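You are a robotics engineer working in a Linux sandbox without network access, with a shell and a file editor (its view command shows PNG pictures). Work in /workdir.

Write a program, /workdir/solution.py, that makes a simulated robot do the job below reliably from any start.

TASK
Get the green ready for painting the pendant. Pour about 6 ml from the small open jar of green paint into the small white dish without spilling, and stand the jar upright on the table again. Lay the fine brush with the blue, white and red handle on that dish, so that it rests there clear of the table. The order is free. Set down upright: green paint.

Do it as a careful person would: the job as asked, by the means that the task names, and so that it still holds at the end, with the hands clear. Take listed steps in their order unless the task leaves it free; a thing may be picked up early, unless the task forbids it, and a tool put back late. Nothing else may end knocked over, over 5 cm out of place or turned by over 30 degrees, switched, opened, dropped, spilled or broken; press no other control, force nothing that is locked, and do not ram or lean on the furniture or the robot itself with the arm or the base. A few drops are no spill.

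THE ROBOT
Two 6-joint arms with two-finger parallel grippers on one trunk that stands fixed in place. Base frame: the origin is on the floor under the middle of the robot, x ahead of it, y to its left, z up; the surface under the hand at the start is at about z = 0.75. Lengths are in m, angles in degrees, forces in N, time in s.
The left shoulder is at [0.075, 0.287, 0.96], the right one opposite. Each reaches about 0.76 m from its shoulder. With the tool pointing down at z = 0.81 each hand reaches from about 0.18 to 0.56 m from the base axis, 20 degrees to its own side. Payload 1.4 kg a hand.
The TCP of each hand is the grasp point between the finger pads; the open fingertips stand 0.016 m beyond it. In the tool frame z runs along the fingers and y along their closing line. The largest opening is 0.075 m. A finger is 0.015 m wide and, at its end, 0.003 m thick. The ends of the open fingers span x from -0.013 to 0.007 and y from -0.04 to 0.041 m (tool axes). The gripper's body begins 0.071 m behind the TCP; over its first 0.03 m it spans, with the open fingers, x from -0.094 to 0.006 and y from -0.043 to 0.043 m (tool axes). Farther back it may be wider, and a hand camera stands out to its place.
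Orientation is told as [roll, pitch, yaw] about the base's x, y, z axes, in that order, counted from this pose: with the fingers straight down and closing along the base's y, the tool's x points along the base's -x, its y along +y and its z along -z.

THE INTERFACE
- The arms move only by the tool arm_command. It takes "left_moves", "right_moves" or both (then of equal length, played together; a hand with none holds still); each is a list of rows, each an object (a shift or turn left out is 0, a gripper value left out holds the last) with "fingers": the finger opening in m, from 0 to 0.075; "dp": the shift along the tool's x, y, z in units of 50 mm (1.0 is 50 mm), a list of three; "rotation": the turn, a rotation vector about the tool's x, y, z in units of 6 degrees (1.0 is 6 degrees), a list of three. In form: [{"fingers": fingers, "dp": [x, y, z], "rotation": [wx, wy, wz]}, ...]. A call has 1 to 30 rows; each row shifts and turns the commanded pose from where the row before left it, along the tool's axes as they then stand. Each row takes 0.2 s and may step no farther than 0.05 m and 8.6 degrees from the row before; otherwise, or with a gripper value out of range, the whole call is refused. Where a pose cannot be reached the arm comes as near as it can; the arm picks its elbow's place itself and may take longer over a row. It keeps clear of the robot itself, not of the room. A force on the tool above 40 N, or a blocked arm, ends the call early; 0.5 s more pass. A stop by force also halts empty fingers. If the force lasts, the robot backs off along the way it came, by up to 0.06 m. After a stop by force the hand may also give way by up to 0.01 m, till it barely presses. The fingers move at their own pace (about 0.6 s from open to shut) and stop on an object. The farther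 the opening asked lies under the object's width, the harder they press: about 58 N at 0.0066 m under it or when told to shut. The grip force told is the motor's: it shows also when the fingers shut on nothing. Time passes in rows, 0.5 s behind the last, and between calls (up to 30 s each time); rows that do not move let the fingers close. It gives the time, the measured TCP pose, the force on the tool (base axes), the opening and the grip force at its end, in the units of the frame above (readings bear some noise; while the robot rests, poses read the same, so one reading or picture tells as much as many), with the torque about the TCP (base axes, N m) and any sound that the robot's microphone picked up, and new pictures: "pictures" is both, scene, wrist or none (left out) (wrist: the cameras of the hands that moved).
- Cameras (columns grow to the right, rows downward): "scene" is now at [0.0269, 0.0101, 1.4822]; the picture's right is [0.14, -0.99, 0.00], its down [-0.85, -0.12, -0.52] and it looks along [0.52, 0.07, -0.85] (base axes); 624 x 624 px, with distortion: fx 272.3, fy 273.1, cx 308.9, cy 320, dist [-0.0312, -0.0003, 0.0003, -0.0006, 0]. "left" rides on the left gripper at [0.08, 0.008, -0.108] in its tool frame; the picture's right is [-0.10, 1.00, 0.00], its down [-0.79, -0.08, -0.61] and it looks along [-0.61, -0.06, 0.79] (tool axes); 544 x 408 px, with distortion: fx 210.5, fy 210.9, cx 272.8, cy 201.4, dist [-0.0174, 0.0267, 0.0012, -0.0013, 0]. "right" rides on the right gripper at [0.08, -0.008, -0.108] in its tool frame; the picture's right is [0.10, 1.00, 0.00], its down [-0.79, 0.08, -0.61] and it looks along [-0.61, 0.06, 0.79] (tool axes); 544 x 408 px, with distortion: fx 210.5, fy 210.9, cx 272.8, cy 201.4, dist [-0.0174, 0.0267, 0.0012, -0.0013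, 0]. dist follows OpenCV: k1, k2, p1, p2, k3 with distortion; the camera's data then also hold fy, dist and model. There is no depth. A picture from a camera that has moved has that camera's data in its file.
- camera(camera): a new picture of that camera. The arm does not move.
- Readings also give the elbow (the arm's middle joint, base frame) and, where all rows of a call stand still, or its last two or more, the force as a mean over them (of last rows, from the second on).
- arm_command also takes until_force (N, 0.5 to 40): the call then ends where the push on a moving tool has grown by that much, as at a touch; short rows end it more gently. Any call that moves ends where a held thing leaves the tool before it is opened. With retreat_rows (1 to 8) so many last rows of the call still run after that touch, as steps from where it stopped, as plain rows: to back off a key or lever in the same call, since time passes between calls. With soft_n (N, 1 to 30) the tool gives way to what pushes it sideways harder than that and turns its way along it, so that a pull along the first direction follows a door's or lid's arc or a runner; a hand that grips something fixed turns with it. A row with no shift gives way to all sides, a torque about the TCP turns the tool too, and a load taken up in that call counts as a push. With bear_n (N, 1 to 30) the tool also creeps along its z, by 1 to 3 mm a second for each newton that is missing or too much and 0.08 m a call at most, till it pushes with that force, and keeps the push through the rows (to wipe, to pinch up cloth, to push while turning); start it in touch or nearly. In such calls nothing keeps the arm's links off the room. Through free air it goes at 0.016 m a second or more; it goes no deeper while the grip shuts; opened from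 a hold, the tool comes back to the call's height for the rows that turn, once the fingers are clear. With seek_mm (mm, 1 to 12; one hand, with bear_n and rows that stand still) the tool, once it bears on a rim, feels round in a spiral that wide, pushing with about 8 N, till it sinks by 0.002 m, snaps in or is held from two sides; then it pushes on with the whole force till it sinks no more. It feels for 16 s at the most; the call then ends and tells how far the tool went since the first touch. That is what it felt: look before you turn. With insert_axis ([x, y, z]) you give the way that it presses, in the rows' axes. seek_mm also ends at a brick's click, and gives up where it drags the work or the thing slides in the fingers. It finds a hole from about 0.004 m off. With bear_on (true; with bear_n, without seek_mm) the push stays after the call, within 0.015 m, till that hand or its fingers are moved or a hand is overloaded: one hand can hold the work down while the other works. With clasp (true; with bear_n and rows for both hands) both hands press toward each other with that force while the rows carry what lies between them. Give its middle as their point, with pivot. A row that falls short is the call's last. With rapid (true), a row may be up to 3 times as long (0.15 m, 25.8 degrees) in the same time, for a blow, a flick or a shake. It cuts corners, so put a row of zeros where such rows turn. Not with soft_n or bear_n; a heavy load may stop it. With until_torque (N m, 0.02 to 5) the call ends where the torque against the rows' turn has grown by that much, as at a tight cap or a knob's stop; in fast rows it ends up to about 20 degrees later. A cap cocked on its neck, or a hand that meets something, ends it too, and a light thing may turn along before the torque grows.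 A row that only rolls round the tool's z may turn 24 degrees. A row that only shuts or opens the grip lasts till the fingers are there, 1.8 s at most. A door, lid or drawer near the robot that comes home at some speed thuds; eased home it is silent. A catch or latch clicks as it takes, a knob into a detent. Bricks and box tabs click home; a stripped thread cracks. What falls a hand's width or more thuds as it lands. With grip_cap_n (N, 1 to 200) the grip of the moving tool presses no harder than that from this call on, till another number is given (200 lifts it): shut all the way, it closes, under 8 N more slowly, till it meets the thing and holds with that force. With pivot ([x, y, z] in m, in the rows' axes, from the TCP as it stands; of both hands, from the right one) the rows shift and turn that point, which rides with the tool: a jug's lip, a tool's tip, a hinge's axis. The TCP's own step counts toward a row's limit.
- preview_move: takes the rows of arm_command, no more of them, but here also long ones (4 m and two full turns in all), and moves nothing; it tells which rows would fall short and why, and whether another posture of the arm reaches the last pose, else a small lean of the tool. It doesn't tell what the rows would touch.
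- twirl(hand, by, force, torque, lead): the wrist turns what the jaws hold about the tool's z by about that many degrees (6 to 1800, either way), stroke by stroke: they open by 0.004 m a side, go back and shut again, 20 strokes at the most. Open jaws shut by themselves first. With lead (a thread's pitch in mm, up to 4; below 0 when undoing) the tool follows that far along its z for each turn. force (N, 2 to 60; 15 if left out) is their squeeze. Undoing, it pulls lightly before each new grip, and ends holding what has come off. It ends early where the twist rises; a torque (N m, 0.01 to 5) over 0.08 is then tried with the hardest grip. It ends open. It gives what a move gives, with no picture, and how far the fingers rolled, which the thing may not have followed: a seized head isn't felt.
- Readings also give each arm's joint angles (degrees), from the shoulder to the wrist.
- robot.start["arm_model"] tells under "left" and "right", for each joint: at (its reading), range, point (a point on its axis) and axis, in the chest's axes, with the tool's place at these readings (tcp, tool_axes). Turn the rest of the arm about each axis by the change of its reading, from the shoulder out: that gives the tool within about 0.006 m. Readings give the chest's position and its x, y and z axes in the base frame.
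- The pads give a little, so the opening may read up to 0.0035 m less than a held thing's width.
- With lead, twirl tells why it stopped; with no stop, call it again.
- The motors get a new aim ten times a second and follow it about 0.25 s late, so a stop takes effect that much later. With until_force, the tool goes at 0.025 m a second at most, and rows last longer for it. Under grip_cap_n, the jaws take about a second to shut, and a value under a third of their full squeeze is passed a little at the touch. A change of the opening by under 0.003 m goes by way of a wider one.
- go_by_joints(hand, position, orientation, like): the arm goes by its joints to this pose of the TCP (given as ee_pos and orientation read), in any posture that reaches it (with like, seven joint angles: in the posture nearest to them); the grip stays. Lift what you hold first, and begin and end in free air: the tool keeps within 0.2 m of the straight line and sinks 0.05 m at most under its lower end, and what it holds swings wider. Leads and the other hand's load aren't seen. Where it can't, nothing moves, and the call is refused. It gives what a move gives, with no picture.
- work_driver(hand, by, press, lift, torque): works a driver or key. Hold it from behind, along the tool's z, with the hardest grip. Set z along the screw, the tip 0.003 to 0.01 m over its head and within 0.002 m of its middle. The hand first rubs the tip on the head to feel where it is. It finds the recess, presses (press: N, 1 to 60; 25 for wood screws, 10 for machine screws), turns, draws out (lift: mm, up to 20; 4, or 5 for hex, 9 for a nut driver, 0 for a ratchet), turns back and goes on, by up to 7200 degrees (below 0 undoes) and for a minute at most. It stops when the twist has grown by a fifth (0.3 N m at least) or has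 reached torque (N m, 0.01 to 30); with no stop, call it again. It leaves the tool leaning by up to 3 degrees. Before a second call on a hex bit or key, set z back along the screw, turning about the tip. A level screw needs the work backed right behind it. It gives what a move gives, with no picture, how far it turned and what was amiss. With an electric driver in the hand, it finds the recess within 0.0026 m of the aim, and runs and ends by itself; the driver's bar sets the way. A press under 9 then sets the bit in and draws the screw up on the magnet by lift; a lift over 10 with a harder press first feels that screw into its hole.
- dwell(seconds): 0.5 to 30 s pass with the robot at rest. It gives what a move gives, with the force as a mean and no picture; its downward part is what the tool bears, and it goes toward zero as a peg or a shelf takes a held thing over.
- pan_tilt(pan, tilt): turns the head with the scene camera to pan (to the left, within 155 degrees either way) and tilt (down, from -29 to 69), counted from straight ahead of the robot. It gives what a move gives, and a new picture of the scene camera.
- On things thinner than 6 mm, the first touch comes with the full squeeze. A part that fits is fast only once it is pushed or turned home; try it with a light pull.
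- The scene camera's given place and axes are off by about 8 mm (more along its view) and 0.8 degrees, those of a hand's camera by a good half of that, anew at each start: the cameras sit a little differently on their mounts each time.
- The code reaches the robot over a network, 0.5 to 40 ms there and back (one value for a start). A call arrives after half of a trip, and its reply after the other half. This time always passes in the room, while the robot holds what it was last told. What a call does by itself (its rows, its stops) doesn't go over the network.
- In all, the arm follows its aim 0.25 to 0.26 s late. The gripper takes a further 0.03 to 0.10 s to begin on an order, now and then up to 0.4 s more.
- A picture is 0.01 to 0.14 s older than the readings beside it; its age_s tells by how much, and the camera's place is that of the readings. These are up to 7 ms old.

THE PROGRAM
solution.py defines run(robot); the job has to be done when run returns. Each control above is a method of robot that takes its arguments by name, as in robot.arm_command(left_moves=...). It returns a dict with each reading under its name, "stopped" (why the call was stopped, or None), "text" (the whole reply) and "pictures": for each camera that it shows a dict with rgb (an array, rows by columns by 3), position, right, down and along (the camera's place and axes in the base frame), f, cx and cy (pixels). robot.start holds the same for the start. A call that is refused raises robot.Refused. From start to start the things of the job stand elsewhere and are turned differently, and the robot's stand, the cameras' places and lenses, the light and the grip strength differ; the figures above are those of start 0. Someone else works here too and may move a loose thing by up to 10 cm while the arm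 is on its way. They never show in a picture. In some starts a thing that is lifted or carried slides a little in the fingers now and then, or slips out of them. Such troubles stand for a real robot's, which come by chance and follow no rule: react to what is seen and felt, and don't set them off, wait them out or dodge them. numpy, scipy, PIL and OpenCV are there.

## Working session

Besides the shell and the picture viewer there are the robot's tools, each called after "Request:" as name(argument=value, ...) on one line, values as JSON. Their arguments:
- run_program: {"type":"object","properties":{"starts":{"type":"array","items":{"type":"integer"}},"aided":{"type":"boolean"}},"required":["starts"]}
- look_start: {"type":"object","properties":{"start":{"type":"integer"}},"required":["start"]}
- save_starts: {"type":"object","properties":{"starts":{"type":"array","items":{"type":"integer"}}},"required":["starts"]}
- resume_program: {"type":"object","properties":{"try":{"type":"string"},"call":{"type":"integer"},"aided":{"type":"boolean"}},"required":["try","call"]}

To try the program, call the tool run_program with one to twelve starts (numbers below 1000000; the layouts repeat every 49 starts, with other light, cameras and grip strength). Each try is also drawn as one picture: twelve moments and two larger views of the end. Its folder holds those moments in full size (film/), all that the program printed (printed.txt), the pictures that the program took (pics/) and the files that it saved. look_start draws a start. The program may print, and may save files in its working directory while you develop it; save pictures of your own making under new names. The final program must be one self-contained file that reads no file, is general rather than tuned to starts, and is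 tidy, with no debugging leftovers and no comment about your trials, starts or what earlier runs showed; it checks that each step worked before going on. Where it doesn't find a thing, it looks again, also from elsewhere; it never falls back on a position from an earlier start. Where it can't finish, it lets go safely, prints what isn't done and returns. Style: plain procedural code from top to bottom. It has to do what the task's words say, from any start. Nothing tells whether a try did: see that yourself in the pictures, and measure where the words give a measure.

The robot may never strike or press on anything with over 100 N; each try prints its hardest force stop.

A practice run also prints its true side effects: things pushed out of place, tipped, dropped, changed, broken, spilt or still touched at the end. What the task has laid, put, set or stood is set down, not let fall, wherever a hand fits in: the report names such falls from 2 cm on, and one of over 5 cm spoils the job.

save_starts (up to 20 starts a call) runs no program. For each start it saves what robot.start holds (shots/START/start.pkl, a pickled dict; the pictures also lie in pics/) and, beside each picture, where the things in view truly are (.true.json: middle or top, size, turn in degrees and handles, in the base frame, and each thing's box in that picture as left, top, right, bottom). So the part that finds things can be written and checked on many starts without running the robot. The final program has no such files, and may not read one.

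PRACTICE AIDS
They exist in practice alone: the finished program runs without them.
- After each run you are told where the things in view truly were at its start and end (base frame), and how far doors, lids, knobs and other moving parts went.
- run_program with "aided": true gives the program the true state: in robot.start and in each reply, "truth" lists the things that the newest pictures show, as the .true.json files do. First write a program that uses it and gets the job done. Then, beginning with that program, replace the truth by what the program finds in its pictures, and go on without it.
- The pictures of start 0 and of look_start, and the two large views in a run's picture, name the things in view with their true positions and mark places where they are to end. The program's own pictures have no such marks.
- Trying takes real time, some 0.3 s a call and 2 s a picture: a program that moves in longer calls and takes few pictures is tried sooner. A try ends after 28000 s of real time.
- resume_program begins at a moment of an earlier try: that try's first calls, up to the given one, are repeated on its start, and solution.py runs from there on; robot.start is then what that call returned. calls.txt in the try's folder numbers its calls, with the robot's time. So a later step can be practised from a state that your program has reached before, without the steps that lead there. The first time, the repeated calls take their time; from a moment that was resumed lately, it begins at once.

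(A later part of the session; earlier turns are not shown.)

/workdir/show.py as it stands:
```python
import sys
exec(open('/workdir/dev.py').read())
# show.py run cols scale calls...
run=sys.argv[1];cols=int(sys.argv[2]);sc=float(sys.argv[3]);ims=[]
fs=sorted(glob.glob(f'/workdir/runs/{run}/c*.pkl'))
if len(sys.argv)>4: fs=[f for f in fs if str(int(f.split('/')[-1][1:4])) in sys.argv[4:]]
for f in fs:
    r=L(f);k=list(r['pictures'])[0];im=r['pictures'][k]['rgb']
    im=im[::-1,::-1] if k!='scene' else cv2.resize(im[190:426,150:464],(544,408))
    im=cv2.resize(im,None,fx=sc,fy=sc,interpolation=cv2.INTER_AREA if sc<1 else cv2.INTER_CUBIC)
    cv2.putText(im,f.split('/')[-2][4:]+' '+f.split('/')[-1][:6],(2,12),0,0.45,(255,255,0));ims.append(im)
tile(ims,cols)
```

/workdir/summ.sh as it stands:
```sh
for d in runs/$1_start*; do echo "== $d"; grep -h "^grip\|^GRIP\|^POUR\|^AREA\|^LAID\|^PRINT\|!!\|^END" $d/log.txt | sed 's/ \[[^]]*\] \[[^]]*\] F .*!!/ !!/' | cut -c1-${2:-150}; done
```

```bash
cd /workdir; for s in 6 7 9 17 24 28 29; do echo "== $s"; grep -h "^GRIP\|^POUR\|^AREA\|^LAID\|^PRINT\|!!\|^END\|^STAND" runs/022_start$s/log.txt | sed 's/ \[[^]]*\] \[[^]]*\] F .*!!/ !!/' | cut -c1-140; done; grep -v "pv l every" runs/022_start28/log.txt | sed -n '/^GRIP/,$p' | cut -c1-190 | sed -n '1,110p'
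```

```text
== 6
GRIP 0.0285 55.1 [0.0015 -0 0.0028] 0.004291 43.3
POUR 43.3 107.7 [[0.387 0.189 0.83] 47 104] [[0.36 0.186 0.763] 68 0]
AREA 1176
STAND [0.4926 0.111 0.7762]
   #102 t=112.6 l 6 !! left hand out of reach, approached as far as the arm can: row 6 (row 6: joint 4 at its end (1 is at the shoulder); sh
   #104 t=114.2 l 3 !! left hand out of reach, approached as far as the arm can: row 1 (row 1: the arm can't take that pose from this postur
   #117 t=125.8 l 7 !! left hand out of reach, approached as far as the arm can: row 6 (row 6: joint 4 at its end (1 is at the shoulder); sh
LAID [-0.0011 0.0096 0.0025]
END calls 142 clock 157.3 real 325.2
== 7
GRIP 0.0279 57.5 [0.0009 -0 0.0019] 0.006609 48.7
POUR 48.7 107.3 [[0.545 0.067 0.831] -59 112] [[0.542 0.057 0.763] 160 0]
AREA 1391
STAND [0.5893 0.1911 0.7578]
LAID [-0.0042 -0.0008 0.0025]
END calls 151 clock 157.1 real 299.1
== 9
PRINT Setback: cannot find the jar
GRIP 0.0283 55.2 [-0.0004 -0 0.0018] 0.006418 48.8
POUR 48.8 107.1 [[0.388 0.137 0.827] -102 108] [[0.379 0.143 0.763] 48 0]
AREA 1456
STAND [0.4259 0.0065 0.761]
LAID [-0.0007 -0.0003 0.0025]
END calls 170 clock 193.2 real 363.6
== 17
GRIP 0.029 53.9 [0.0017 -0 0.0013] 0.006403 43.7
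POUR 43.7 106.3 [[0.269 0.093 0.829] -11 105] [[0.255 0.1 0.763] 154 0]
AREA 1307
STAND [0.3687 0.0107 0.7773]
LAID [0.0025 0.0016 0.0025]
END calls 139 clock 152 real 326.9
== 24
GRIP 0.0288 56.6 [0.0016 0 0.0023] 0.004654 43.4
POUR 43.4 107 [[0.246 0.101 0.831] 5 107] [[0.251 0.118 0.763] -76 0]
AREA 1304
STAND [0.3575 0.0152 0.7646]
   #90 t=93.5 l 6 !! left hand out of reach, approached as far as the arm can: row 5 (row 5: the arm would meet the robot's body; short by 0
   #92 t=95.3 l 4 !! left hand out of reach, approached as far as the arm can: row 1 (row 1: the arm would meet the robot's body; short by 0
LAID [-0.0115 0.0017 0.0025]
END calls 136 clock 147.2 real 308.7
== 28
GRIP 0.0263 54.6 [0.0079 -0 0.0013] 0.0117 49.5
PRINT Setback: the left arm cannot pour where the dish stands
STAND [0.3541 -0.0176 0.76]
GRIP 0.028 55.4 [0.003 -0 0.0014] 0.006173 43
POUR 43 107 [[0.234 0.084 0.844] 158 109] [[0.247 0.086 0.763] -127 0]
AREA 1324
STAND [0.3399 -0.0162 0.7626]
   #190 t=170.9 l 6 !! left hand out of reach, approached as far as the arm can: row 3 (row 3: the arm would meet the robot's body; short by
   #192 t=172.8 l 5 !! left hand out of reach, approached as far as the arm can: row 1 (row 1: the arm would meet the robot's body; short by
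LAID [-0.0034 0.0055 0.0025]
END calls 256 clock 229.8 real 435.4
== 29
GRIP 0.0287 56 [0.0017 0 0.003] 0.005196 43.2
POUR 43.2 107.4 [[0.491 0.065 0.84] 36 109] [[0.48 0.071 0.763] 158 0]
AREA 1441
STAND [0.4853 -0.091 0.7667]
LAID [0.0048 -0.0011 0.0025]
END calls 157 clock 157.6 real 322
GRIP 0.0263 54.6 [0.0079 -0 0.0013] 0.0117 49.5
   #52 t=33.6 l 11 [0.627 -0.0488 0.7838] [0.8 -48.3 -47.6] F [8.7 -5.5 -2.3] w 0.0263 54.7
   #53 t=34.3 lP 1 [0.6269 -0.0488 0.7835] [0.7 -48.3 -47.6] F [5.6 -3.4 -2] w 0.0263 54.7
held jar [0.0102 0.0005 -0.0012] 0.4627 0.0007722 truth [[0.619 -0.048 0.785] 79 1]
   #54 t=37.6 l 12 [0.5573 -0.0487 0.7995] [0.4 -48.1 -48] F [7.9 -4.8 -3.4] w 0.0263 54.7
   #55 t=38.4 lP 1 [0.5571 -0.0487 0.7991] [0.4 -48.1 -48] F [4.4 -2.9 -1.6] w 0.0263 55.3
held jar [0.0097 0.0003 -0.0011] 0.5599 0.0003976 truth [[0.55 -0.05 0.801] 79 1]
   #56 t=40.7 l 7 [0.4922 -0.0428 0.8057] [0.3 -48.1 -48.5] F [7.5 -4.6 -3.6] w 0.0263 55.2
   #57 t=41.4 lP 1 [0.4916 -0.0421 0.8045] [0.3 -48 -48.5] F [3.1 -2.5 -1.8] w 0.0263 55
held jar [0.01 0 -0.0012] 0.5188 0.0005211 truth [[0.484 -0.044 0.807] 78 1]
   #58 t=43.7 l 7 [0.4282 -0.0318 0.8094] [0.4 -48.2 -48.6] F [6.2 -3.6 -3.5] w 0.0263 55.4
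   #59 t=44.4 lP 1 [0.4279 -0.0315 0.8088] [0.4 -48.2 -48.7] F [3.4 -1.4 -2.5] w 0.0263 54.7
held jar [0.0099 0.0009 -0.0008] 0.6199 0.0003982 truth [[0.42 -0.034 0.812] 78 1]
   #60 t=46.7 l 7 [0.3671 -0.0124 0.8073] [0.3 -48.2 -49.2] F [3.1 -1.3 -3.1] w 0.0263 55.1
   #61 t=47.5 lP 1 [0.367 -0.0124 0.8072] [0.3 -48.2 -49.2] F [3.2 -1.8 -2.4] w 0.0263 54.6
held jar [0.0068 0.0007 0.0028] 0.6442 0.0006806 truth [[0.359 -0.015 0.81] 77 1]
   #62 t=49.8 l 7 [0.3124 0.0101 0.8238] [0.5 -49.4 -49.7] F [3.2 -1.2 -1.2] w 0.0263 55.4
   #63 t=50.5 lP 1 [0.3124 0.0101 0.8238] [0.5 -49.4 -49.7] F [2 -1.2 -1] w 0.0263 55.1
held jar [0.0096 0.001 -0.0002] 0.656 0.0005299 truth [[0.304 0.006 0.827] 77 1]
      pv l left hand would fall short: row 5, 6, 7, 8, 9, 10 (row 5: the arm would meet the robot's body; short by 0.006 m and 8.0 degrees; no clear posture reac
      pv l left hand would fall short: row 2, 3, 4, 5, 6, 7, 8, 9, 10 (row 2: the arm would meet the robot's body; short by 0.096 m and 94.0 degrees; another pos
      pv l left hand would fall short: row 5, 6, 7, 8, 9, 10 (row 5: the arm would meet the robot's body; short by 0.011 m and 8.0 degrees; no clear posture reac
      pv l left hand would fall short: row 2 (row 2: the arm would meet the robot's body; short by 0.114 m and 94.0 degrees; another posture of the arm reaches t
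      pv l left hand would fall short: row 2, 5, 6, 7, 8, 9, 10 (row 2: the arm would meet the robot's body; short by 0.018 m and 12.0 degrees; no clear posture 
      pv l left hand would fall short: row 2, 3, 4, 5, 6, 7, 8, 9, 10 (row 2: the arm would meet the robot's body; short by 0.142 m and 100.0 degrees; another po
      pv l left hand would fall short: row 5, 6, 7, 8, 9, 10 (row 5: the arm would meet the robot's body; short by 0.005 m and 7.0 degrees; no clear posture reac
      pv l left hand would fall short: row 2 (row 2: the arm would meet the robot's body; short by 0.085 m and 79.0 degrees; another posture of the arm reaches t
PRINT Setback: the left arm cannot pour where the dish stands
stand at [0.352 -0.014 0.7685] -40 0.1284 0.0892
   #75 t=52.2 l 4 [0.3206 0.0014 0.8211] [0.9 -49.6 -60.9] F [-3.2 0.4 1.4] w 0.0263 55.4
   #76 t=52.9 lP 1 [0.3207 0.0014 0.8211] [0.9 -49.6 -60.9] F [-3 1.3 1.6] w 0.0263 55.2
held jar [0.0106 0.0013 -0.0019] 0.6335 0.0007961 truth [[0.311 -0.002 0.825] 66 1]
   #77 t=54.7 l 4 [0.3313 -0.007 0.8065] [0.6 -49.3 -72.4] F [-4 1.4 1.9] w 0.0263 54.7
   #78 t=55.4 lP 1 [0.3314 -0.0069 0.8066] [0.6 -49.3 -72.3] F [-3 0.4 0.6] w 0.0263 54.5
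held jar [0.0099 0.0008 -0.0006] 0.6628 0.0003309 truth [[0.323 -0.01 0.809] 54 1]
   #79 t=57.1 l 4 [0.3435 -0.0174 0.8076] [0.8 -49.2 -84.1] F [-4.5 3.3 1.6] w 0.0262 55.1
   #80 t=57.8 lP 1 [0.3437 -0.0174 0.8078] [0.8 -49.3 -84.1] F [-2.7 2 0.5] w 0.0262 55
held jar [0.0098 0.0015 -0.0004] 0.6575 0.0009706 truth [[0.336 -0.02 0.809] 43 2]
   #81 t=59.1 l 2 [0.3476 -0.0207 0.8077] [1.1 -49.4 -88.1] F [-4.5 0.7 0.8] w 0.0262 54.7
   #82 t=59.8 lP 1 [0.3477 -0.0208 0.8078] [1.1 -49.4 -88.1] F [-3 1.5 0.1] w 0.0262 54.9
held jar [0.0098 0.0014 -0.0004] 0.6452 0.0008852 truth [[0.34 -0.023 0.809] 39 2]
   #83 t=61.1 l 2 [0.3488 -0.0214 0.7894] [0.8 -49.1 -87.8] F [-1.1 -0.1 1.9] w 0.0262 55
   #84 t=61.8 l 1 [0.3495 -0.0218 0.7874] [0.9 -49.2 -87.9] F [-0.2 0.4 1.1] w 0.0262 55.2
   #85 t=62.5 l 1 [0.3493 -0.0205 0.7842] [0.8 -49.2 -87.9] F [-0.1 -0.1 1.8] w 0.0262 55.2
   #86 t=63.2 l 1 [0.3493 -0.0208 0.7809] [0.8 -49.2 -87.8] F [-0.2 -1.4 1] w 0.0262 55.2
   #87 t=63.9 l 1 [0.3491 -0.0208 0.7772] [0.8 -49.2 -87.8] F [-0.5 -0.4 1.6] w 0.0262 55.3
   #88 t=64.7 l 1 [0.3493 -0.021 0.7752] [0.8 -49.2 -87.8] F [-0.5 -0.8 2.1] w 0.0262 54.5
   #89 t=65.4 l 1 [0.3497 -0.0211 0.772] [0.8 -49.2 -87.8] F [0.9 -0.6 1.8] w 0.0262 55
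   #90 t=66.1 l 1 [0.3495 -0.0209 0.7684] [0.7 -49.1 -87.8] F [-1 0.5 1.4] w 0.0262 55.1
   #91 t=66.8 l 1 [0.3504 -0.0208 0.7675] [1 -49.3 -88] F [-0.8 0.1 1.6] w 0.0262 55.1
   #92 t=67.5 l 1 [0.3514 -0.0223 0.7672] [1.5 -49.8 -88.5] F [-1.4 0.2 3.1] w 0.0262 55
   #93 t=68.2 l 1 [0.3527 -0.0243 0.7672] [1.8 -50.6 -89] F [-2.2 0.9 4.4] w 0.0262 54.9
   #94 t=68.9 l 1 [0.3528 -0.0242 0.7673] [1.8 -50.6 -89] F [0.2 -0.7 2.1] w 0.0262 55.4
STAND [0.3541 -0.0176 0.76]
   #95 t=70.2 l 3 [0.3513 -0.0224 0.7656] [1.2 -50.1 -88.6] F [-0.6 0.5 1.8] w 0.0603 0.1
   #96 t=72.0 l 6 [0.3485 0.0239 0.7979] [0.7 -49 -87.9] F [1.8 -3 -3.1] w 0.0603 0
   #97 t=72.7 lP 1 [0.3485 0.0239 0.7978] [0.6 -49 -87.8] F [1.8 -2.3 -2.1] w 0.0603 0
fit_jar [0.3513 -0.014 0.76] 0.7545 truth [[0.346 -0.026 0.768] 39 0]
   #98 t=74.3 l 3 [0.3476 0.024 0.7971] [0.5 -49.1 -88] F [2.4 -2 -1.9] w 0.0704 0.1
   #99 t=75.6 l 4 [0.3423 0.0565 0.8546] [0 -48.8 -87.5] F [-1.1 -0.9 -3.3] w 0.0704 0
   #100 t=79.2 l 15 [0.341 0.4378 1.017] [-0.1 -50.3 -0.9] F [0.6 -0.5 -2.4] w 0.0704 0
   #101 t=80.5 r 3 [0.3377 -0.4394 1.021] [0.2 -49.6 -0.4] F [0.7 0.9 -0.3] w 0.0701 0
   #102 picture scene
search_dish 0.8 [0.25 0.084 0.776]
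search_jar 1.102 [0.349 -0.026 0.7685]
search_brush 0.3043 [0.3006 -0.1581 0.75] 108
      pv l left hand would fall short: row 9, 10, 11, 12, 13, 14 (row 9: the arm would meet the robot's body; short by 0.005 m and 8.0 degrees; no clear posture 
way left [100 0]
      pv r right hand would fall short: row 11, 12, 13, 14, 15, 16 (row 11: the arm would meet the robot's body; short by 0.005 m and 7.0 degrees; no clear postu
      pv r right hand would fall short: row 8, 9, 10, 11, 12, 13, 14, 15, 16 (row 8: the arm would meet the robot's body; short by 0.039 m and 101.0 degrees; ano
      pv r right hand would fall short: row 8, 11, 12, 13, 14, 15, 16 (row 8: the arm would meet the robot's body; short by 0.039 m and 115.0 degrees; no clear p
      pv r right hand would fall short: row 8, 9, 10, 11, 12, 13, 14, 15, 16 (row 8: the arm would meet the robot's body; short by 0.04 m and 118.0 degrees; anot
      pv r right hand would fall short: row 7, 8, 9, 11, 12, 13, 14, 15, 16 (row 7: the arm would meet the robot's body; short by 0.008 m and 1.0 degrees; no cle
      pv r right hand would fall short: row 7, 8, 9, 10, 11, 12, 13, 14, 15, 16 (row 7: the arm would meet the robot's body; short by 0.008 m and 1.0 degrees; an
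      pv r right hand would fall short: row 11, 12, 13, 14, 15, 16 (row 11: the arm would meet the robot's body; short by 0.007 m and 10.0 degrees; no clear post
      pv r right hand would fall short: row 8, 9, 10, 11, 12, 13, 14, 15, 16 (row 8: the arm would meet the robot's body; short by 0.04 m and 88.0 degrees; anoth
grip left 0 35 0.2667
   #122 t=83.6 l 3 [0.3406 0.4379 1.018] [-0.2 -50.3 -0.8] F [0.4 -1.5 -2] w 0.0651 0.1
   #123 t=88.1 l 20 [0.3096 0.0242 0.8508] [0.2 -34.5 -48.5] F [-3 3.9 1.4] w 0.0651 0.1
   #124 t=88.8 lP 1 [0.3097 0.0242 0.8509] [0.3 -34.5 -48.4] F [-1.7 3.1 0.2] w 0.0651 0
fit_jar [0.3447 -0.0113 0.7605] 0.8656 truth [[0.346 -0.026 0.768] 39 0]
grip left -45 43 0.45
   #133 t=93.4 l 16 [0.3466 0.0206 0.7964] [-0.3 -42.8 -92.1] F [-1 1.8 1] w 0.0651 0.1
   #134 t=94.2 lP 1 [0.3467 0.0206 0.7965] [-0.3 -42.8 -92.2] F [-2.5 2 0.7] w 0.0651 0
fit_jar [0.3496 -0.0127 0.7632] 0.7673 truth [[0.346 -0.026 0.768] 39 0]
   #136 t=97.4 l 12 [0.35 -0.0114 0.7661] [-0.3 -42.8 -92.1] F [-2.8 3.3 3.4] w 0.0651 0.1
   #137 t=98.1 lP 1 [0.3501 -0.0116 0.7663] [-0.3 -42.8 -92.1] F [-2.4 2.5 1.2] w 0.0651 0
fit_jar [0.3515 -0.0221 0.7613] 0.777 truth [[0.346 -0.026 0.768] 39 0]
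miss [0.0014 -0.0104 -0.0023]
   #139 t=99.6 l 3 [0.3514 -0.0226 0.7641] [-0.2 -42.8 -92.3] F [-4.1 3.6 3.2] w 0.0651 0.1
   #140 t=100.3 lP 1 [0.3515 -0.0227 0.7643] [-0.1 -42.8 -92.3] F [-2.5 1.7 1.8] w 0.0651 0.1
fit_jar [0.3519 -0.0226 0.7616] 0.7306 truth [[0.346 -0.026 0.768] 39 0]
miss [0.0005 0.0002 -0.0001]
   #141 t=102.1 l 3 [0.3529 -0.0239 0.7646] [0 -43 -92.4] F [-1.7 2.2 1.6] w 0.028 55.4
GRIP 0.028 55.4 [0.003 -0 0.0014] 0.006173 43
   #143 t=104.8 l 10 [0.352 -0.0107 0.7903] [-1.1 -41.7 -91.3] F [4.6 -2.5 -3.7] w 0.028 55.3
   #144 t=105.6 lP 1 [0.3527 -0.0107 0.7909] [-1 -41.8 -91.3] F [2.2 -1 -2.5] w 0.028 54.9
held jar [0.0062 0.0013 -0.0015] 0.6482 0.001598 truth [[0.346 -0.014 0.794] 41 2]
   #145 t=107.3 l 4 [0.3443 -0.0046 0.7954] [-0.7 -42.2 -80.8] F [5.7 -3.1 -4.2] w 0.028 54.9
   #146 t=108.0 lP 1 [0.3442 -0.0046 0.7953] [-0.7 -42.2 -80.8] F [3.5 -1.9 -1.3] w 0.028 55.1
held jar [0.0061 0.0012 -0.0017] 0.6562 0.0002113 truth [[0.338 -0.007 0.8] 52 1]
   #147 t=109.7 l 4 [0.3336 0.0024 0.8061] [-0.6 -42.1 -69.7] F [3.8 -2.3 -2.2] w 0.028 55.4
   #148 t=110.4 lP 1 [0.3336 0.0025 0.806] [-0.6 -42.1 -69.7] F [2.4 -2 -1.3] w 0.028 54.7
held jar [0.0058 0.0011 -0.0011] 0.6383 0.0001778 truth [[0.327 -0.001 0.811] 63 2]
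   #149 t=112.1 l 4 [0.3241 0.0094 0.8147] [-0.2 -42 -59.3] F [3.1 -2.9 -2.9] w 0.028 54.8
   #150 t=112.8 lP 1 [0.3238 0.0092 0.8145] [-0.2 -42 -59.3] F [2.5 -1.5 -1.4] w 0.028 54.7
held jar [0.0059 0.0009 -0.0015] 0.6713 0.0004442 truth [[0.317 0.005 0.82] 74 2]
   #151 t=114.5 l 4 [0.3154 0.0155 0.8166] [0.1 -42 -48.7] F [4 -2.8 -4.4] w 0.028 55.5
   #152 t=115.2 lP 1 [0.315 0.0148 0.8172] [0.1 -42 -48.7] F [3.8 -1.6 -2.3] w 0.028 55
held jar [0.0053 0.0008 -0.0008] 0.6471 0.0005936 truth [[0.308 0.01 0.823] 84 3]
```

```bash
cd /workdir && grep -v "pv " runs/022_start28/log.txt | sed -n '/^AREA/,/#196/p' | cut -c1-200 | sed 's/ w 0.02[0-9]* 5[0-9.]*//' ; grep -v "pv " runs/022_start28/log.txt | sed -n '/^grip/,/^GRIP/p' | head -22 | cut -c1-120; python show.py 022_start28 3 0.8 $(ls runs/022_start28/c*.pkl | sed 's/.*c\([0-9]*\)_.*/\1/' | awk '$1>170 && $1<200{print $1+0}'); ls runs/022_start28/film | head -20
```

```text
AREA 1324
   #166 t=149.4 l 20 [0.315 0.0148 0.8298] [0.5 -42.8 -48.2] F [-1.6 0.1 2.2]
stand at [0.331 -0.014 0.7685] 40 0.04082 0.07988
   #168 t=150.7 l 4 [0.32 0.0106 0.8096] [0.5 -42.5 -36.7] F [-0.9 3.7 0.4]
   #169 t=151.4 lP 1 [0.3199 0.0106 0.8096] [0.4 -42.5 -36.8] F [-1.1 2.8 1.7]
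held jar [0.005 0.0004 -0.0011] 0.6669 0.001136 truth [[0.313 0.005 0.816] 96 3]
   #170 t=153.3 l 4 [0.327 0.0004 0.8011] [0.3 -42.8 -24.8] F [-2.1 3 1.1]
   #171 t=154.0 lP 1 [0.3271 0.0003 0.8012] [0.3 -42.8 -24.8] F [-1.3 3.9 0.5]
held jar [0.0031 0.001 0.0019] 0.6184 0.0007137 truth [[0.32 -0.005 0.806] 108 4]
   #172 t=155.9 l 4 [0.3344 -0.0084 0.7954] [0.2 -43 -13.2] F [-0.3 4 1.3]
   #173 t=156.6 lP 1 [0.3344 -0.0084 0.7954] [0.2 -43 -13.2] F [-0.5 2.8 1]
held jar [0.0049 0.0009 -0.0007] 0.6176 0.0007114 truth [[0.328 -0.015 0.799] 120 5]
   #174 t=158.1 l 2 [0.3378 -0.0104 0.7953] [0.4 -43.2 -9.3] F [0.6 -0.1 0.2]
   #175 t=158.8 lP 1 [0.337 -0.0108 0.7949] [0.3 -43.2 -9.3] F [-0.5 3.2 0.5]
held jar [0.0043 0.0005 0.0003] 0.626 0.000949 truth [[0.33 -0.018 0.798] 124 5]
   #176 t=160.0 l 1 [0.3365 -0.0109 0.7885] [0.6 -42.9 -9.5] F [-0.1 0.4 1.7]
   #177 t=160.7 l 1 [0.3368 -0.0109 0.7858] [0.6 -42.9 -9.4] F [-0.5 0 1.7]
   #178 t=161.4 l 1 [0.337 -0.0113 0.783] [0.6 -42.9 -9.4] F [-0.8 1 1.6]
   #179 t=162.1 l 1 [0.3371 -0.012 0.7806] [0.5 -43 -9.4] F [-1.3 1.8 2.1]
   #180 t=162.8 l 1 [0.3379 -0.0127 0.7778] [0.4 -43.1 -9.2] F [0.3 -0.9 1.7]
   #181 t=163.6 l 1 [0.3381 -0.0128 0.7753] [0.3 -43.1 -9.2] F [0.3 -0.1 2]
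   #182 t=164.3 l 1 [0.338 -0.0121 0.7714] [0.3 -43.1 -9.1] F [0.3 -1.3 2.9]
   #183 t=165.0 l 1 [0.3376 -0.0125 0.7685] [0.4 -43 -9.2] F [0.5 -0.2 1.3]
   #184 t=165.7 l 1 [0.3384 -0.013 0.7662] [0.2 -43.2 -9.1] F [-0.2 -1 1.7]
   #185 t=166.4 l 1 [0.3392 -0.0145 0.7657] [-0.2 -43.6 -8.8] F [-0.3 0.4 3.5]
   #186 t=167.1 l 1 [0.3403 -0.0156 0.7658] [-0.4 -43.9 -8.6] F [-2.3 3 4.9]
   #187 t=167.8 l 1 [0.3424 -0.017 0.7658] [-0.8 -44.5 -8.2] F [0 1.2 5.3]
   #188 t=168.5 l 1 [0.3426 -0.017 0.7659] [-0.8 -44.5 -8.1] F [-1 -1.2 3.1]
STAND [0.3399 -0.0162 0.7626]
   #189 t=169.8 l 3 [0.3419 -0.0163 0.7653] [-0.9 -44.2 -8.1] F [-0.7 0.1 1.7] w 0.0597 0.1
   #190 t=170.9 l 6 [0.3241 -0.0095 0.7727] [0.6 -43.3 -9.2] F [3.9 -2.3 -3.2] w 0.0597 0 !! left hand out of reach, approached as far as the arm can: row 3 (row 3: the arm would meet the robot's body
   #191 t=171.7 lP 1 [0.324 -0.0095 0.7726] [0.6 -43.3 -9.2] F [2.4 -2.3 -3] w 0.0597 0
fit_jar [0.3391 -0.0187 0.7614] 0.6707 truth [[0.336 -0.026 0.768] 124 0]
   #192 t=172.8 l 5 [0.324 -0.0095 0.7726] [0.6 -43.3 -9.2] F [2.8 -1.9 -3.3] w 0.0597 0.1 !! left hand out of reach, approached as far as the arm can: row 1 (row 1: the arm would meet the robot's bod
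   #193 t=176.9 l 18 [0.3357 0.4402 1.023] [0.3 -49.8 0.3] F [-2 -4.7 -4.2] w 0.0597 0
   #194 picture scene
search_dish 0.7988 [0.25 0.084 0.776]
search_jar 0.9493 [0.235 0.088 0.7685]
search_brush 0.3049 [0.3006 -0.1581 0.75] 108
lay left 9.783 0
   #214 t=180.1 l 3 [0.3356 0.4401 1.023] [0.2 -49.8 0.3] F [-1.5 -3 -2] w 0.0597 0.1
   #215 t=186.1 l 27 [0.2943 -0.157 0.8416] [-0.2 -12.9 -72.5] F [-5 10.4 0.4] w 0.0597 0
   #216 t=186.8 lP 1 [0.2947 -0.1569 0.8417] [-0.2 -12.9 -72.5] F [-3.6 4.8 0.7] w 0.0597 0.1
search_brush 0.873 [0.3024 -0.1468 0.75] 104
truth [[0.295 -0.157 0.753] 107 0]
   #217 t=188.3 l 3 [0.2954 -0.1567 0.8404] [-0.2 -12.6 -72.5] F [-0.2 0.7 0.6] w 0.0298 0.1
   #218 t=189.8 l 5 [0.2959 -0.1438 0.7918] [0.3 -11.7 -76.1] F [0.9 -3.1 0.4] w 0.0298 0.1
   #219 t=190.5 lP 1 [0.2959 -0.1438 0.7919] [0.3 -11.7 -76.1] F [2 -2.8 0.7] w 0.0298 0.1
search_brush 0.8445 [0.304 -0.151 0.75] 105
truth [[0.295 -0.157 0.753] 107 0]
   #220 t=191.6 l 2 [0.3036 -0.1489 0.7842] [0.1 -12.2 -75.6] F [-6.5 11.6 0.5] w 0.0298 0
   #221 t=192.3 l 1 [0.3035 -0.149 0.7806] [0.1 -12.1 -75.6] F [-2.4 3.4 1.1] w 0.0298 0
   #222 t=193.0 l 1 [0.305 -0.1511 0.7797] [0.2 -12.7 -75.6] F [-1.4 0.2 2] w 0.0298 0.1
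   #223 t=193.7 l 1 [0.3053 -0.1518 0.7777] [0.3 -12.9 -75.6] F [0.6 -1.2 1.9] w 0.0298 0.2
   #224 t=194.4 l 1 [0.3051 -0.1507 0.7738] [0.2 -12.7 -75.6] F [-0.8 0 1.5] w 0.0298 0.1
   #225 t=195.1 l 1 [0.3045 -0.1499 0.7698] [0.1 -12.3 -75.6] F [0.7 -1.1 1.7] w 0.0298 0.1
   #226 t=195.8 l 1 [0.3047 -0.1497 0.7695] [0.1 -12.3 -75.5] F [-1.2 2.1 2.7] w 0.0298 0.4
   #227 t=196.5 l 1 [0.3046 -0.1498 0.7694] [0.1 -12.3 -75.5] F [-4.3 6.4 3.3] w 0.0298 0.2
   #228 t=197.3 l 1 [0.3046 -0.1497 0.7693] [0.1 -12.3 -75.5] F [-1.1 1.7 4.6] w 0.0298 0.1
   #229 t=198.0 l 1 [0.3047 -0.1497 0.7695] [0.1 -12.3 -75.5] F [-2.5 1.3 2.8] w 0.0298 0.4
   #230 t=198.7 lP 1 [0.3047 -0.1497 0.7695] [0.1 -12.3 -75.5] F [-1.3 1.5 3.5] w 0.0298 0.1
search_brush 0.8108 [0.3034 -0.1506 0.755] 105
truth [[0.295 -0.157 0.753] 107 0]
brush in tool [0.0025 -0.0015 0.0143] 0.5
   #231 t=200.1 l 3 [0.3009 -0.1523 0.7692] [-0.6 -12.8 -75.5] F [0.2 -2.7 4] w 0.0039 54.4
   #232 t=202.2 l 8 [0.2988 -0.1475 0.8233] [-0.7 -11.2 -75.7] F [-0.1 1.4 -2.6] w 0.0039 54.9
lay left 14.07 0
   #234 t=205.2 l 12 [0.2537 0.0675 0.8307] [-0.4 -11.9 -63.4] F [2.9 -4.3 -1.2] w 0.0039 54.4
   #235 t=205.9 lP 1 [0.2536 0.0676 0.8306] [-0.4 -11.9 -63.4] F [1.8 -3.2 -0.3] w 0.0039 54.4
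search_dish 0.6414 [0.252 0.1 0.776]
fit_dish [0.2525 0.0991 0.7763] 0.7235 [-2.79 2.478] truth [[0.247 0.086 0.763] -127 0]
   #236 t=207.3 l 4 [0.25 0.0987 0.8105] [0 -11.8 -63.3] F [2.7 -4.2 -1.4] w 0.0039 54.7
   #237 t=208.0 lP 1 [0.25 0.0987 0.8104] [0 -11.8 -63.3] F [2.3 -2.6 -1.5] w 0.0039 55.1
search_dish 0.3942 [0.2525 0.0991 0.776]
fit_dish [0.251 0.0983 0.775] 0.5496 [-0.6353 1.793] truth [[0.247 0.086 0.763] -127 0]
truth [[0.243 0.093 0.798] 119 1]
   #238 t=209.0 l 2 [0.2528 0.0965 0.8031] [0.4 -12.8 -63.3] F [-0.6 -1 1.8] w 0.0039 55
   #239 t=209.8 l 1 [0.2532 0.0972 0.8] [0.3 -12.8 -63.3] F [-1 -0.5 1.7] w 0.0039 54.8
   #240 t=210.5 l 1 [0.2526 0.0977 0.7976] [0.3 -12.8 -63.3] F [-0.3 -0.9 2.9] w 0.0039 55.3
   #241 t=211.2 l 1 [0.252 0.098 0.7949] [0.3 -12.7 -63.3] F [-0.8 0.5 0.9] w 0.0039 55.3
   #242 t=211.9 l 1 [0.2528 0.0974 0.7922] [0.3 -12.8 -63.2] F [-1 -1.3 1.4] w 0.0039 55
   #243 t=212.6 l 1 [0.2526 0.0971 0.7904] [0.3 -12.8 -63.3] F [-0.9 -0.9 4.6] w 0.0039 55.1
   #244 t=213.3 l 1 [0.2527 0.0971 0.7904] [0.3 -12.8 -63.3] F [-0.5 -0.2 5.8] w 0.0039 54.5
   #245 t=214.0 l 1 [0.2528 0.0969 0.7902] [0.3 -12.8 -63.3] F [-1.1 1.7 9] w 0.0039 55.3
   #246 t=214.7 l 1 [0.2529 0.0969 0.7903] [0.4 -12.8 -63.3] F [-1 0 6.5] w 0.0039 55.2
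brush over rim [0.0023 -0.002 0.0008]
   #247 t=216.1 l 3 [0.2519 0.0984 0.7859] [0.3 -12.5 -63.2] F [0 -0.1 1.8] w 0.012 0.1
   #248 t=217.4 l 3 [0.251 0.0989 0.7847] [0.2 -12.3 -63.2] F [-0.2 1 1.7] w 0.0252 0.1
   #249 t=219.9 l 10 [0.2435 0.1124 0.8368] [0 -11.5 -63] F [-0.8 -0.3 -1.9] w 0.0252 0
   #250 t=221.2 l 3 [0.244 0.1119 0.839] [0.1 -11.9 -63] F [-0.1 -1.1 -1.1] w 0.07 0
   #251 t=221.9 lP 1 [0.2441 0.1119 0.839] [0.1 -12 -63] F [-1.2 -0.7 -1.3] w 0.07 0.1
search_dish 0.4799 [0.249 0.1023 0.776]
fit_dish [0.2497 0.1052 0.7878] 0.5297 [7.675 3.252] truth [[0.247 0.086 0.763] -127 0]
search_brush 0.5986 [0.2463 0.1108 0.7903] 117.3
truth [[0.247 0.091 0.778] 119 0]
LAID [-0.0034 0.0055 0.0025]
   #252 t=223.2 l 3 [0.2441 0.1119 0.8391] [0.1 -12 -63] F [-0.8 -0.7 -1] w 0.07 0.1
   #253 t=224.1 l 2 [0.2401 0.1194 0.857] [0.1 -11.8 -62.9] F [-0.2 -0.7 -2.2] w 0.07 0.1
   #254 t=227.7 l 15 [0.3386 0.4386 1.016] [-0.6 -49.2 0.2] F [-0.6 -3.4 -3.5] w 0.07 0
   #255 t=228.8 r 3 [0.338 -0.4397 1.021] [0.2 -49.8 -0.2] F [-0.4 -0.3 -0.1] w 0.0701 0.1
   #256 picture scene
search_dish 0.7932 [0.25 0.084 0.776]
search_jar 0.8601 [0.232 0.085 0.7685]
search_brush 0.1359 [0.2602 0.0913 0.75] 120
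FINAL None {'dish': array([0.25 , 0.084, 0.776]), 'jar': array([0.232 , 0.085 , 0.7685]), 'brush': (array([0.26022055, 0.09134867, 0.75      ]), 120)}
END calls 256 clock 229.8 real 435.4
grip left -15 48 0.3824
   #25 t=10.0 l 3 [0.3399 0.4413 1.019] [-0.2 -49.8 0.4] F [1.7 -0.2 0.2] w 0.065 0
   #26 t=14.5 l 20 [0.5676 0.0073 0.8549] [0.6 -48.7 -48.1] F [-9.4 5.4 1.1] w 0.065 0
   #27 t=15.2 lP 1 [0.568 0.007 0.8553] [0.6 -48.8 -48.1] F [-5 2.8 0.6] w 0.065 0
fit_jar [0.6229 -0.0421 0.7558] 0.8016 truth [[0.627 -0.052 0.768] 79 0]
grip left -15 48 0.3321
   #36 t=18.6 l 10 [0.5992 -0.0215 0.7919] [0.9 -48.7 -47.9] F [-8.7 3.7 1.6] w 0.065 0.1
   #37 t=19.3 lP 1 [0.5991 -0.0215 0.792] [0.9 -48.8 -47.9] F [-4.4 2.6 1.3] w 0.065 0.2
fit_jar [0.6279 -0.0467 0.7565] 0.629 truth [[0.627 -0.052 0.768] 79 0]
   #39 t=22.8 l 13 [0.6282 -0.047 0.7597] [0.9 -48.7 -47.9] F [-5.8 3.5 2.4] w 0.065 0
   #40 t=23.5 lP 1 [0.6282 -0.0471 0.7597] [0.9 -48.8 -47.9] F [-5.5 3.6 1.4] w 0.065 0
fit_jar [0.6343 -0.0527 0.7586] 0.5125 truth [[0.627 -0.052 0.768] 79 0]
miss [0.0051 -0.0045 0.0009]
   #42 t=24.7 l 2 [0.6351 -0.0512 0.7626] [0.5 -49 -47.4] F [0.1 -0.2 1.1] w 0.065 0
   #43 t=25.4 lP 1 [0.6349 -0.0514 0.7626] [0.5 -49 -47.4] F [-1 1.3 0.7] w 0.065 0
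fit_jar [0.6337 -0.0515 0.7587] 0.581 truth [[0.627 -0.052 0.768] 79 0]
miss [-0.0023 0.001 -0.0019]
   #45 t=26.5 l 1 [0.6312 -0.0495 0.7563] [0.3 -48.6 -47.3] F [8.2 -3.2 -2.3] w 0.065 0
   #46 t=27.2 lP 1 [0.631 -0.0495 0.7557] [0.3 -48.5 -47.2] F [1.9 -0.5 -0.1] w 0.065 0
fit_jar [0.6363 -0.0539 0.7587] 0.4884 truth [[0.627 -0.052 0.768] 79 0]
miss [0.0042 -0.0033 0.0051]
   #48 t=28.4 l 2 [0.6373 -0.0541 0.7665] [0.7 -49.3 -47.5] F [2.8 0.1 0.6] w 0.065 0
00_0s.png
01_14s.png
02_31s.png
03_50s.png
04_67s.png
05_81s.png
06_105s.png
07_129s.png
08_158s.png
09_178s.png
10_210s.png
11_230s.png
```

View /workdir/pics/m.png

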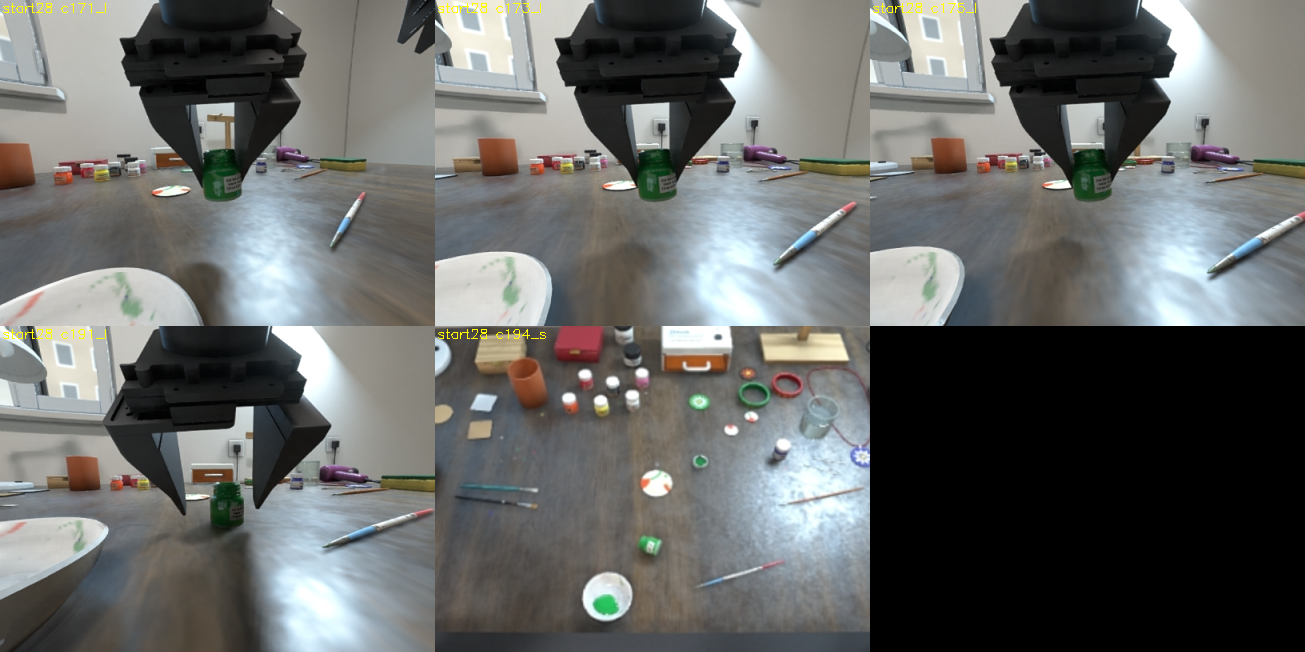

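```bash
cd /workdir && grep -v "pv " runs/022_start8/log.txt | sed -n '/^grip/,/^PRINT/p' | head -36 | cut -c1-170 | sed 's/ w 0.06[0-9]* [0-9.]*//; s/truth.*//'; grep -B6 -A1 "brush is not" runs/022_start8/log.txt | cut -c1-150; grep "search_jar" runs/022_start9/log.txt; grep -h "search_jar" runs/022_start{6,7,17,24,29}/log.txt | tr '\n' ' '; python show.py 022_start8 3 0.8 $(ls runs/022_start8/c*.pkl | sed 's/.*c\([0-9]*\)_.*/\1/' | awk 'NR>=3 && NR<=8{print $1+0}')
```

```text
grip left 0 61 3.14
grip right 0 61 2.815
   #33 t=9.8 r 3 [0.3396 -0.4405 1.02] [-0.1 -49.6 0.3] F [1.8 0 1.5]
   #34 t=14.3 r 20 [0.629 -0.0498 0.8574] [-0.4 -61.8 24] F [-8.2 -4 1.8]
   #35 t=15.0 rP 1 [0.6294 -0.0496 0.8579] [-0.3 -61.8 24.1] F [-5.6 -3 1.6]
fit_jar [0.7041 0.005 0.7872] 0.8311 
grip right 0 58 2.558
   #44 t=18.0 r 8 [0.6688 -0.0144 0.8367] [-0.3 -59.2 25.3] F [-9.9 -4.8 0.7]
   #45 t=18.7 rP 1 [0.6689 -0.0143 0.8369] [-0.3 -59.2 25.3] F [-7.2 -3.8 1.4]
fit_jar [0.7059 0.0064 0.7843] 0.7846 
   #47 t=22.1 r 12 [0.7005 0.0013 0.8033] [-0.3 -59.3 25.4] F [-15 -7.1 3]
   #48 t=22.8 rP 1 [0.7005 0.0016 0.8037] [-0.3 -59.3 25.4] F [-10.4 -5.5 1.2]
fit_jar [0.7126 0.0088 0.7818] 0.6678 
miss [0.0047 0.0037 -0.0028]
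   #50 t=24.0 r 2 [0.7027 0.004 0.795] [-0.3 -58.6 25.5] F [-13.9 -6.2 2.4]
   #51 t=24.8 rP 1 [0.7045 0.0053 0.7987] [-0.3 -59.1 25.5] F [-9.1 -5.6 2]
fit_jar [0.7156 0.0104 0.7816] 0.658 
miss [0.0038 0.0016 0.002]
   #53 t=26.0 r 2 [0.7102 0.008 0.8057] [-0.3 -59.9 25.5] F [-9.1 -4.3 2.1]
   #54 t=26.7 rP 1 [0.7089 0.0075 0.8047] [-0.3 -59.4 25.5] F [-9.3 -5.2 2.8]
fit_jar [0.7205 0.0126 0.7822] 0.656 
miss [0.0042 0.0016 -0.0034]
   #59 t=27.7 r 1 [0.7085 0.0073 0.7951] [-0.2 -59 25.5] F [7.2 2.5 -1.6]
   #60 t=28.5 rP 1 [0.708 0.0071 0.7937] [-0.2 -58.9 25.5] F [4.9 2.6 -0.4]
fit_jar [0.7227 0.0138 0.7822] 0.6771 
miss [0.0073 0.0032 0.0076]
PRINT Setback: the fingers did not get round the jar
grip left 0 61 3.158
grip right 0 58 2.692
   #93 t=39.8 r 3 [0.3427 -0.4401 1.02] [-0.2 -50.3 -0.1] F [0.2 -0.1 0.6]
   #94 t=44.3 r 20 [0.6246 -0.0453 0.8552] [1.1 -58.5 23.3] F [-9.4 -4.1 1.2]
   #95 t=45.0 rP 1 [0.6246 -0.0452 0.8555] [1.1 -58.5 23.3] F [-5.7 -2.8 1.2]
fit_jar [0.7038 0.0055 0.7874] 0.8444 
grip right 0 55 2.52
   #104 t=48.2 r 9 [0.6654 -0.0072 0.8284] [1 -55.5 24.8] F [-10.9 -6.2 1.9]
   #105 t=48.9 rP 1 [0.6654 -0.0072 0.8286] [1 -55.5 24.8] F [-7.6 -3.8 0.7]
truth [[0.268 -0.078 0.753] 91 0]
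   #494 t=231.2 r 3 [0.2708 -0.1011 0.838] [-0.4 0.2 89.7] F [-2.8 -2.2 0] w 0.0299 0.1
   #495 t=232.9 r 6 [0.2652 -0.0729 0.7927] [-0.4 0.1 91] F [-1.6 -2.9 0.3] w 0.0299 0
   #496 t=233.6 rP 1 [0.2652 -0.0729 0.7927] [-0.4 0.1 91] F [-1.3 -2.9 1.1] w 0.0299 0.1
search_brush 0.03615 [0.2211 -0.1413 0.75] 89
truth [[0.227 -0.146 0.753] 87 0]
PRINT Setback: the brush is not where it was expected
   #497 t=234.9 l 3 [0.3387 0.4405 1.019] [0.1 -49.7 0.1] F [0.4 -0.2 -0.3] w 0.0699 0
search_jar 0.208 [0.544 -0.059 0.7685]
search_jar 0.2298 [0.547 -0.059 0.7685]
search_jar 0.227 [0.541 -0.056 0.7685]
search_jar 0.5333 [0.676 -0.032 0.7685]
search_jar 0.5113 [0.724 -0.173 0.7685]
search_jar 0.2146 [0.544 -0.059 0.7685]
search_jar 0.2494 [0.547 -0.059 0.7685]
search_jar 0.1938 [0.544 -0.056 0.7685]
search_jar 0.5956 [0.673 -0.032 0.7685]
search_jar 1.036 [0.421 0.004 0.7685]
search_jar 1.05 [0.421 0.004 0.7685]
search_jar 1.048 [0.565 0.016 0.7685] search_jar 1.084 [0.484 0.115 0.7685] search_jar 1.084 [0.484 0.115 0.7685] search_jar 0.9824 [0.517 -0.197 0.7685] search_jar 0.9911 [0.589 0.196 0.7685] search_jar 0.9987 [0.589 0.196 0.7685] search_jar 0.9523 [0.655 0.028 0.7685] search_jar 1.079 [0.382 0.007 0.7685] search_jar 1.087 [0.382 0.007 0.7685] search_jar 1.066 [0.421 -0.116 0.7685] search_jar 1.098 [0.361 0.019 0.7685] search_jar 1.11 [0.361 0.019 0.7685] search_jar 0.9967 [0.562 -0.242 0.7685] search_jar 1.083 [0.49 -0.092 0.7685] search_jar 1.08 [0.49 -0.092 0.7685] 
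```

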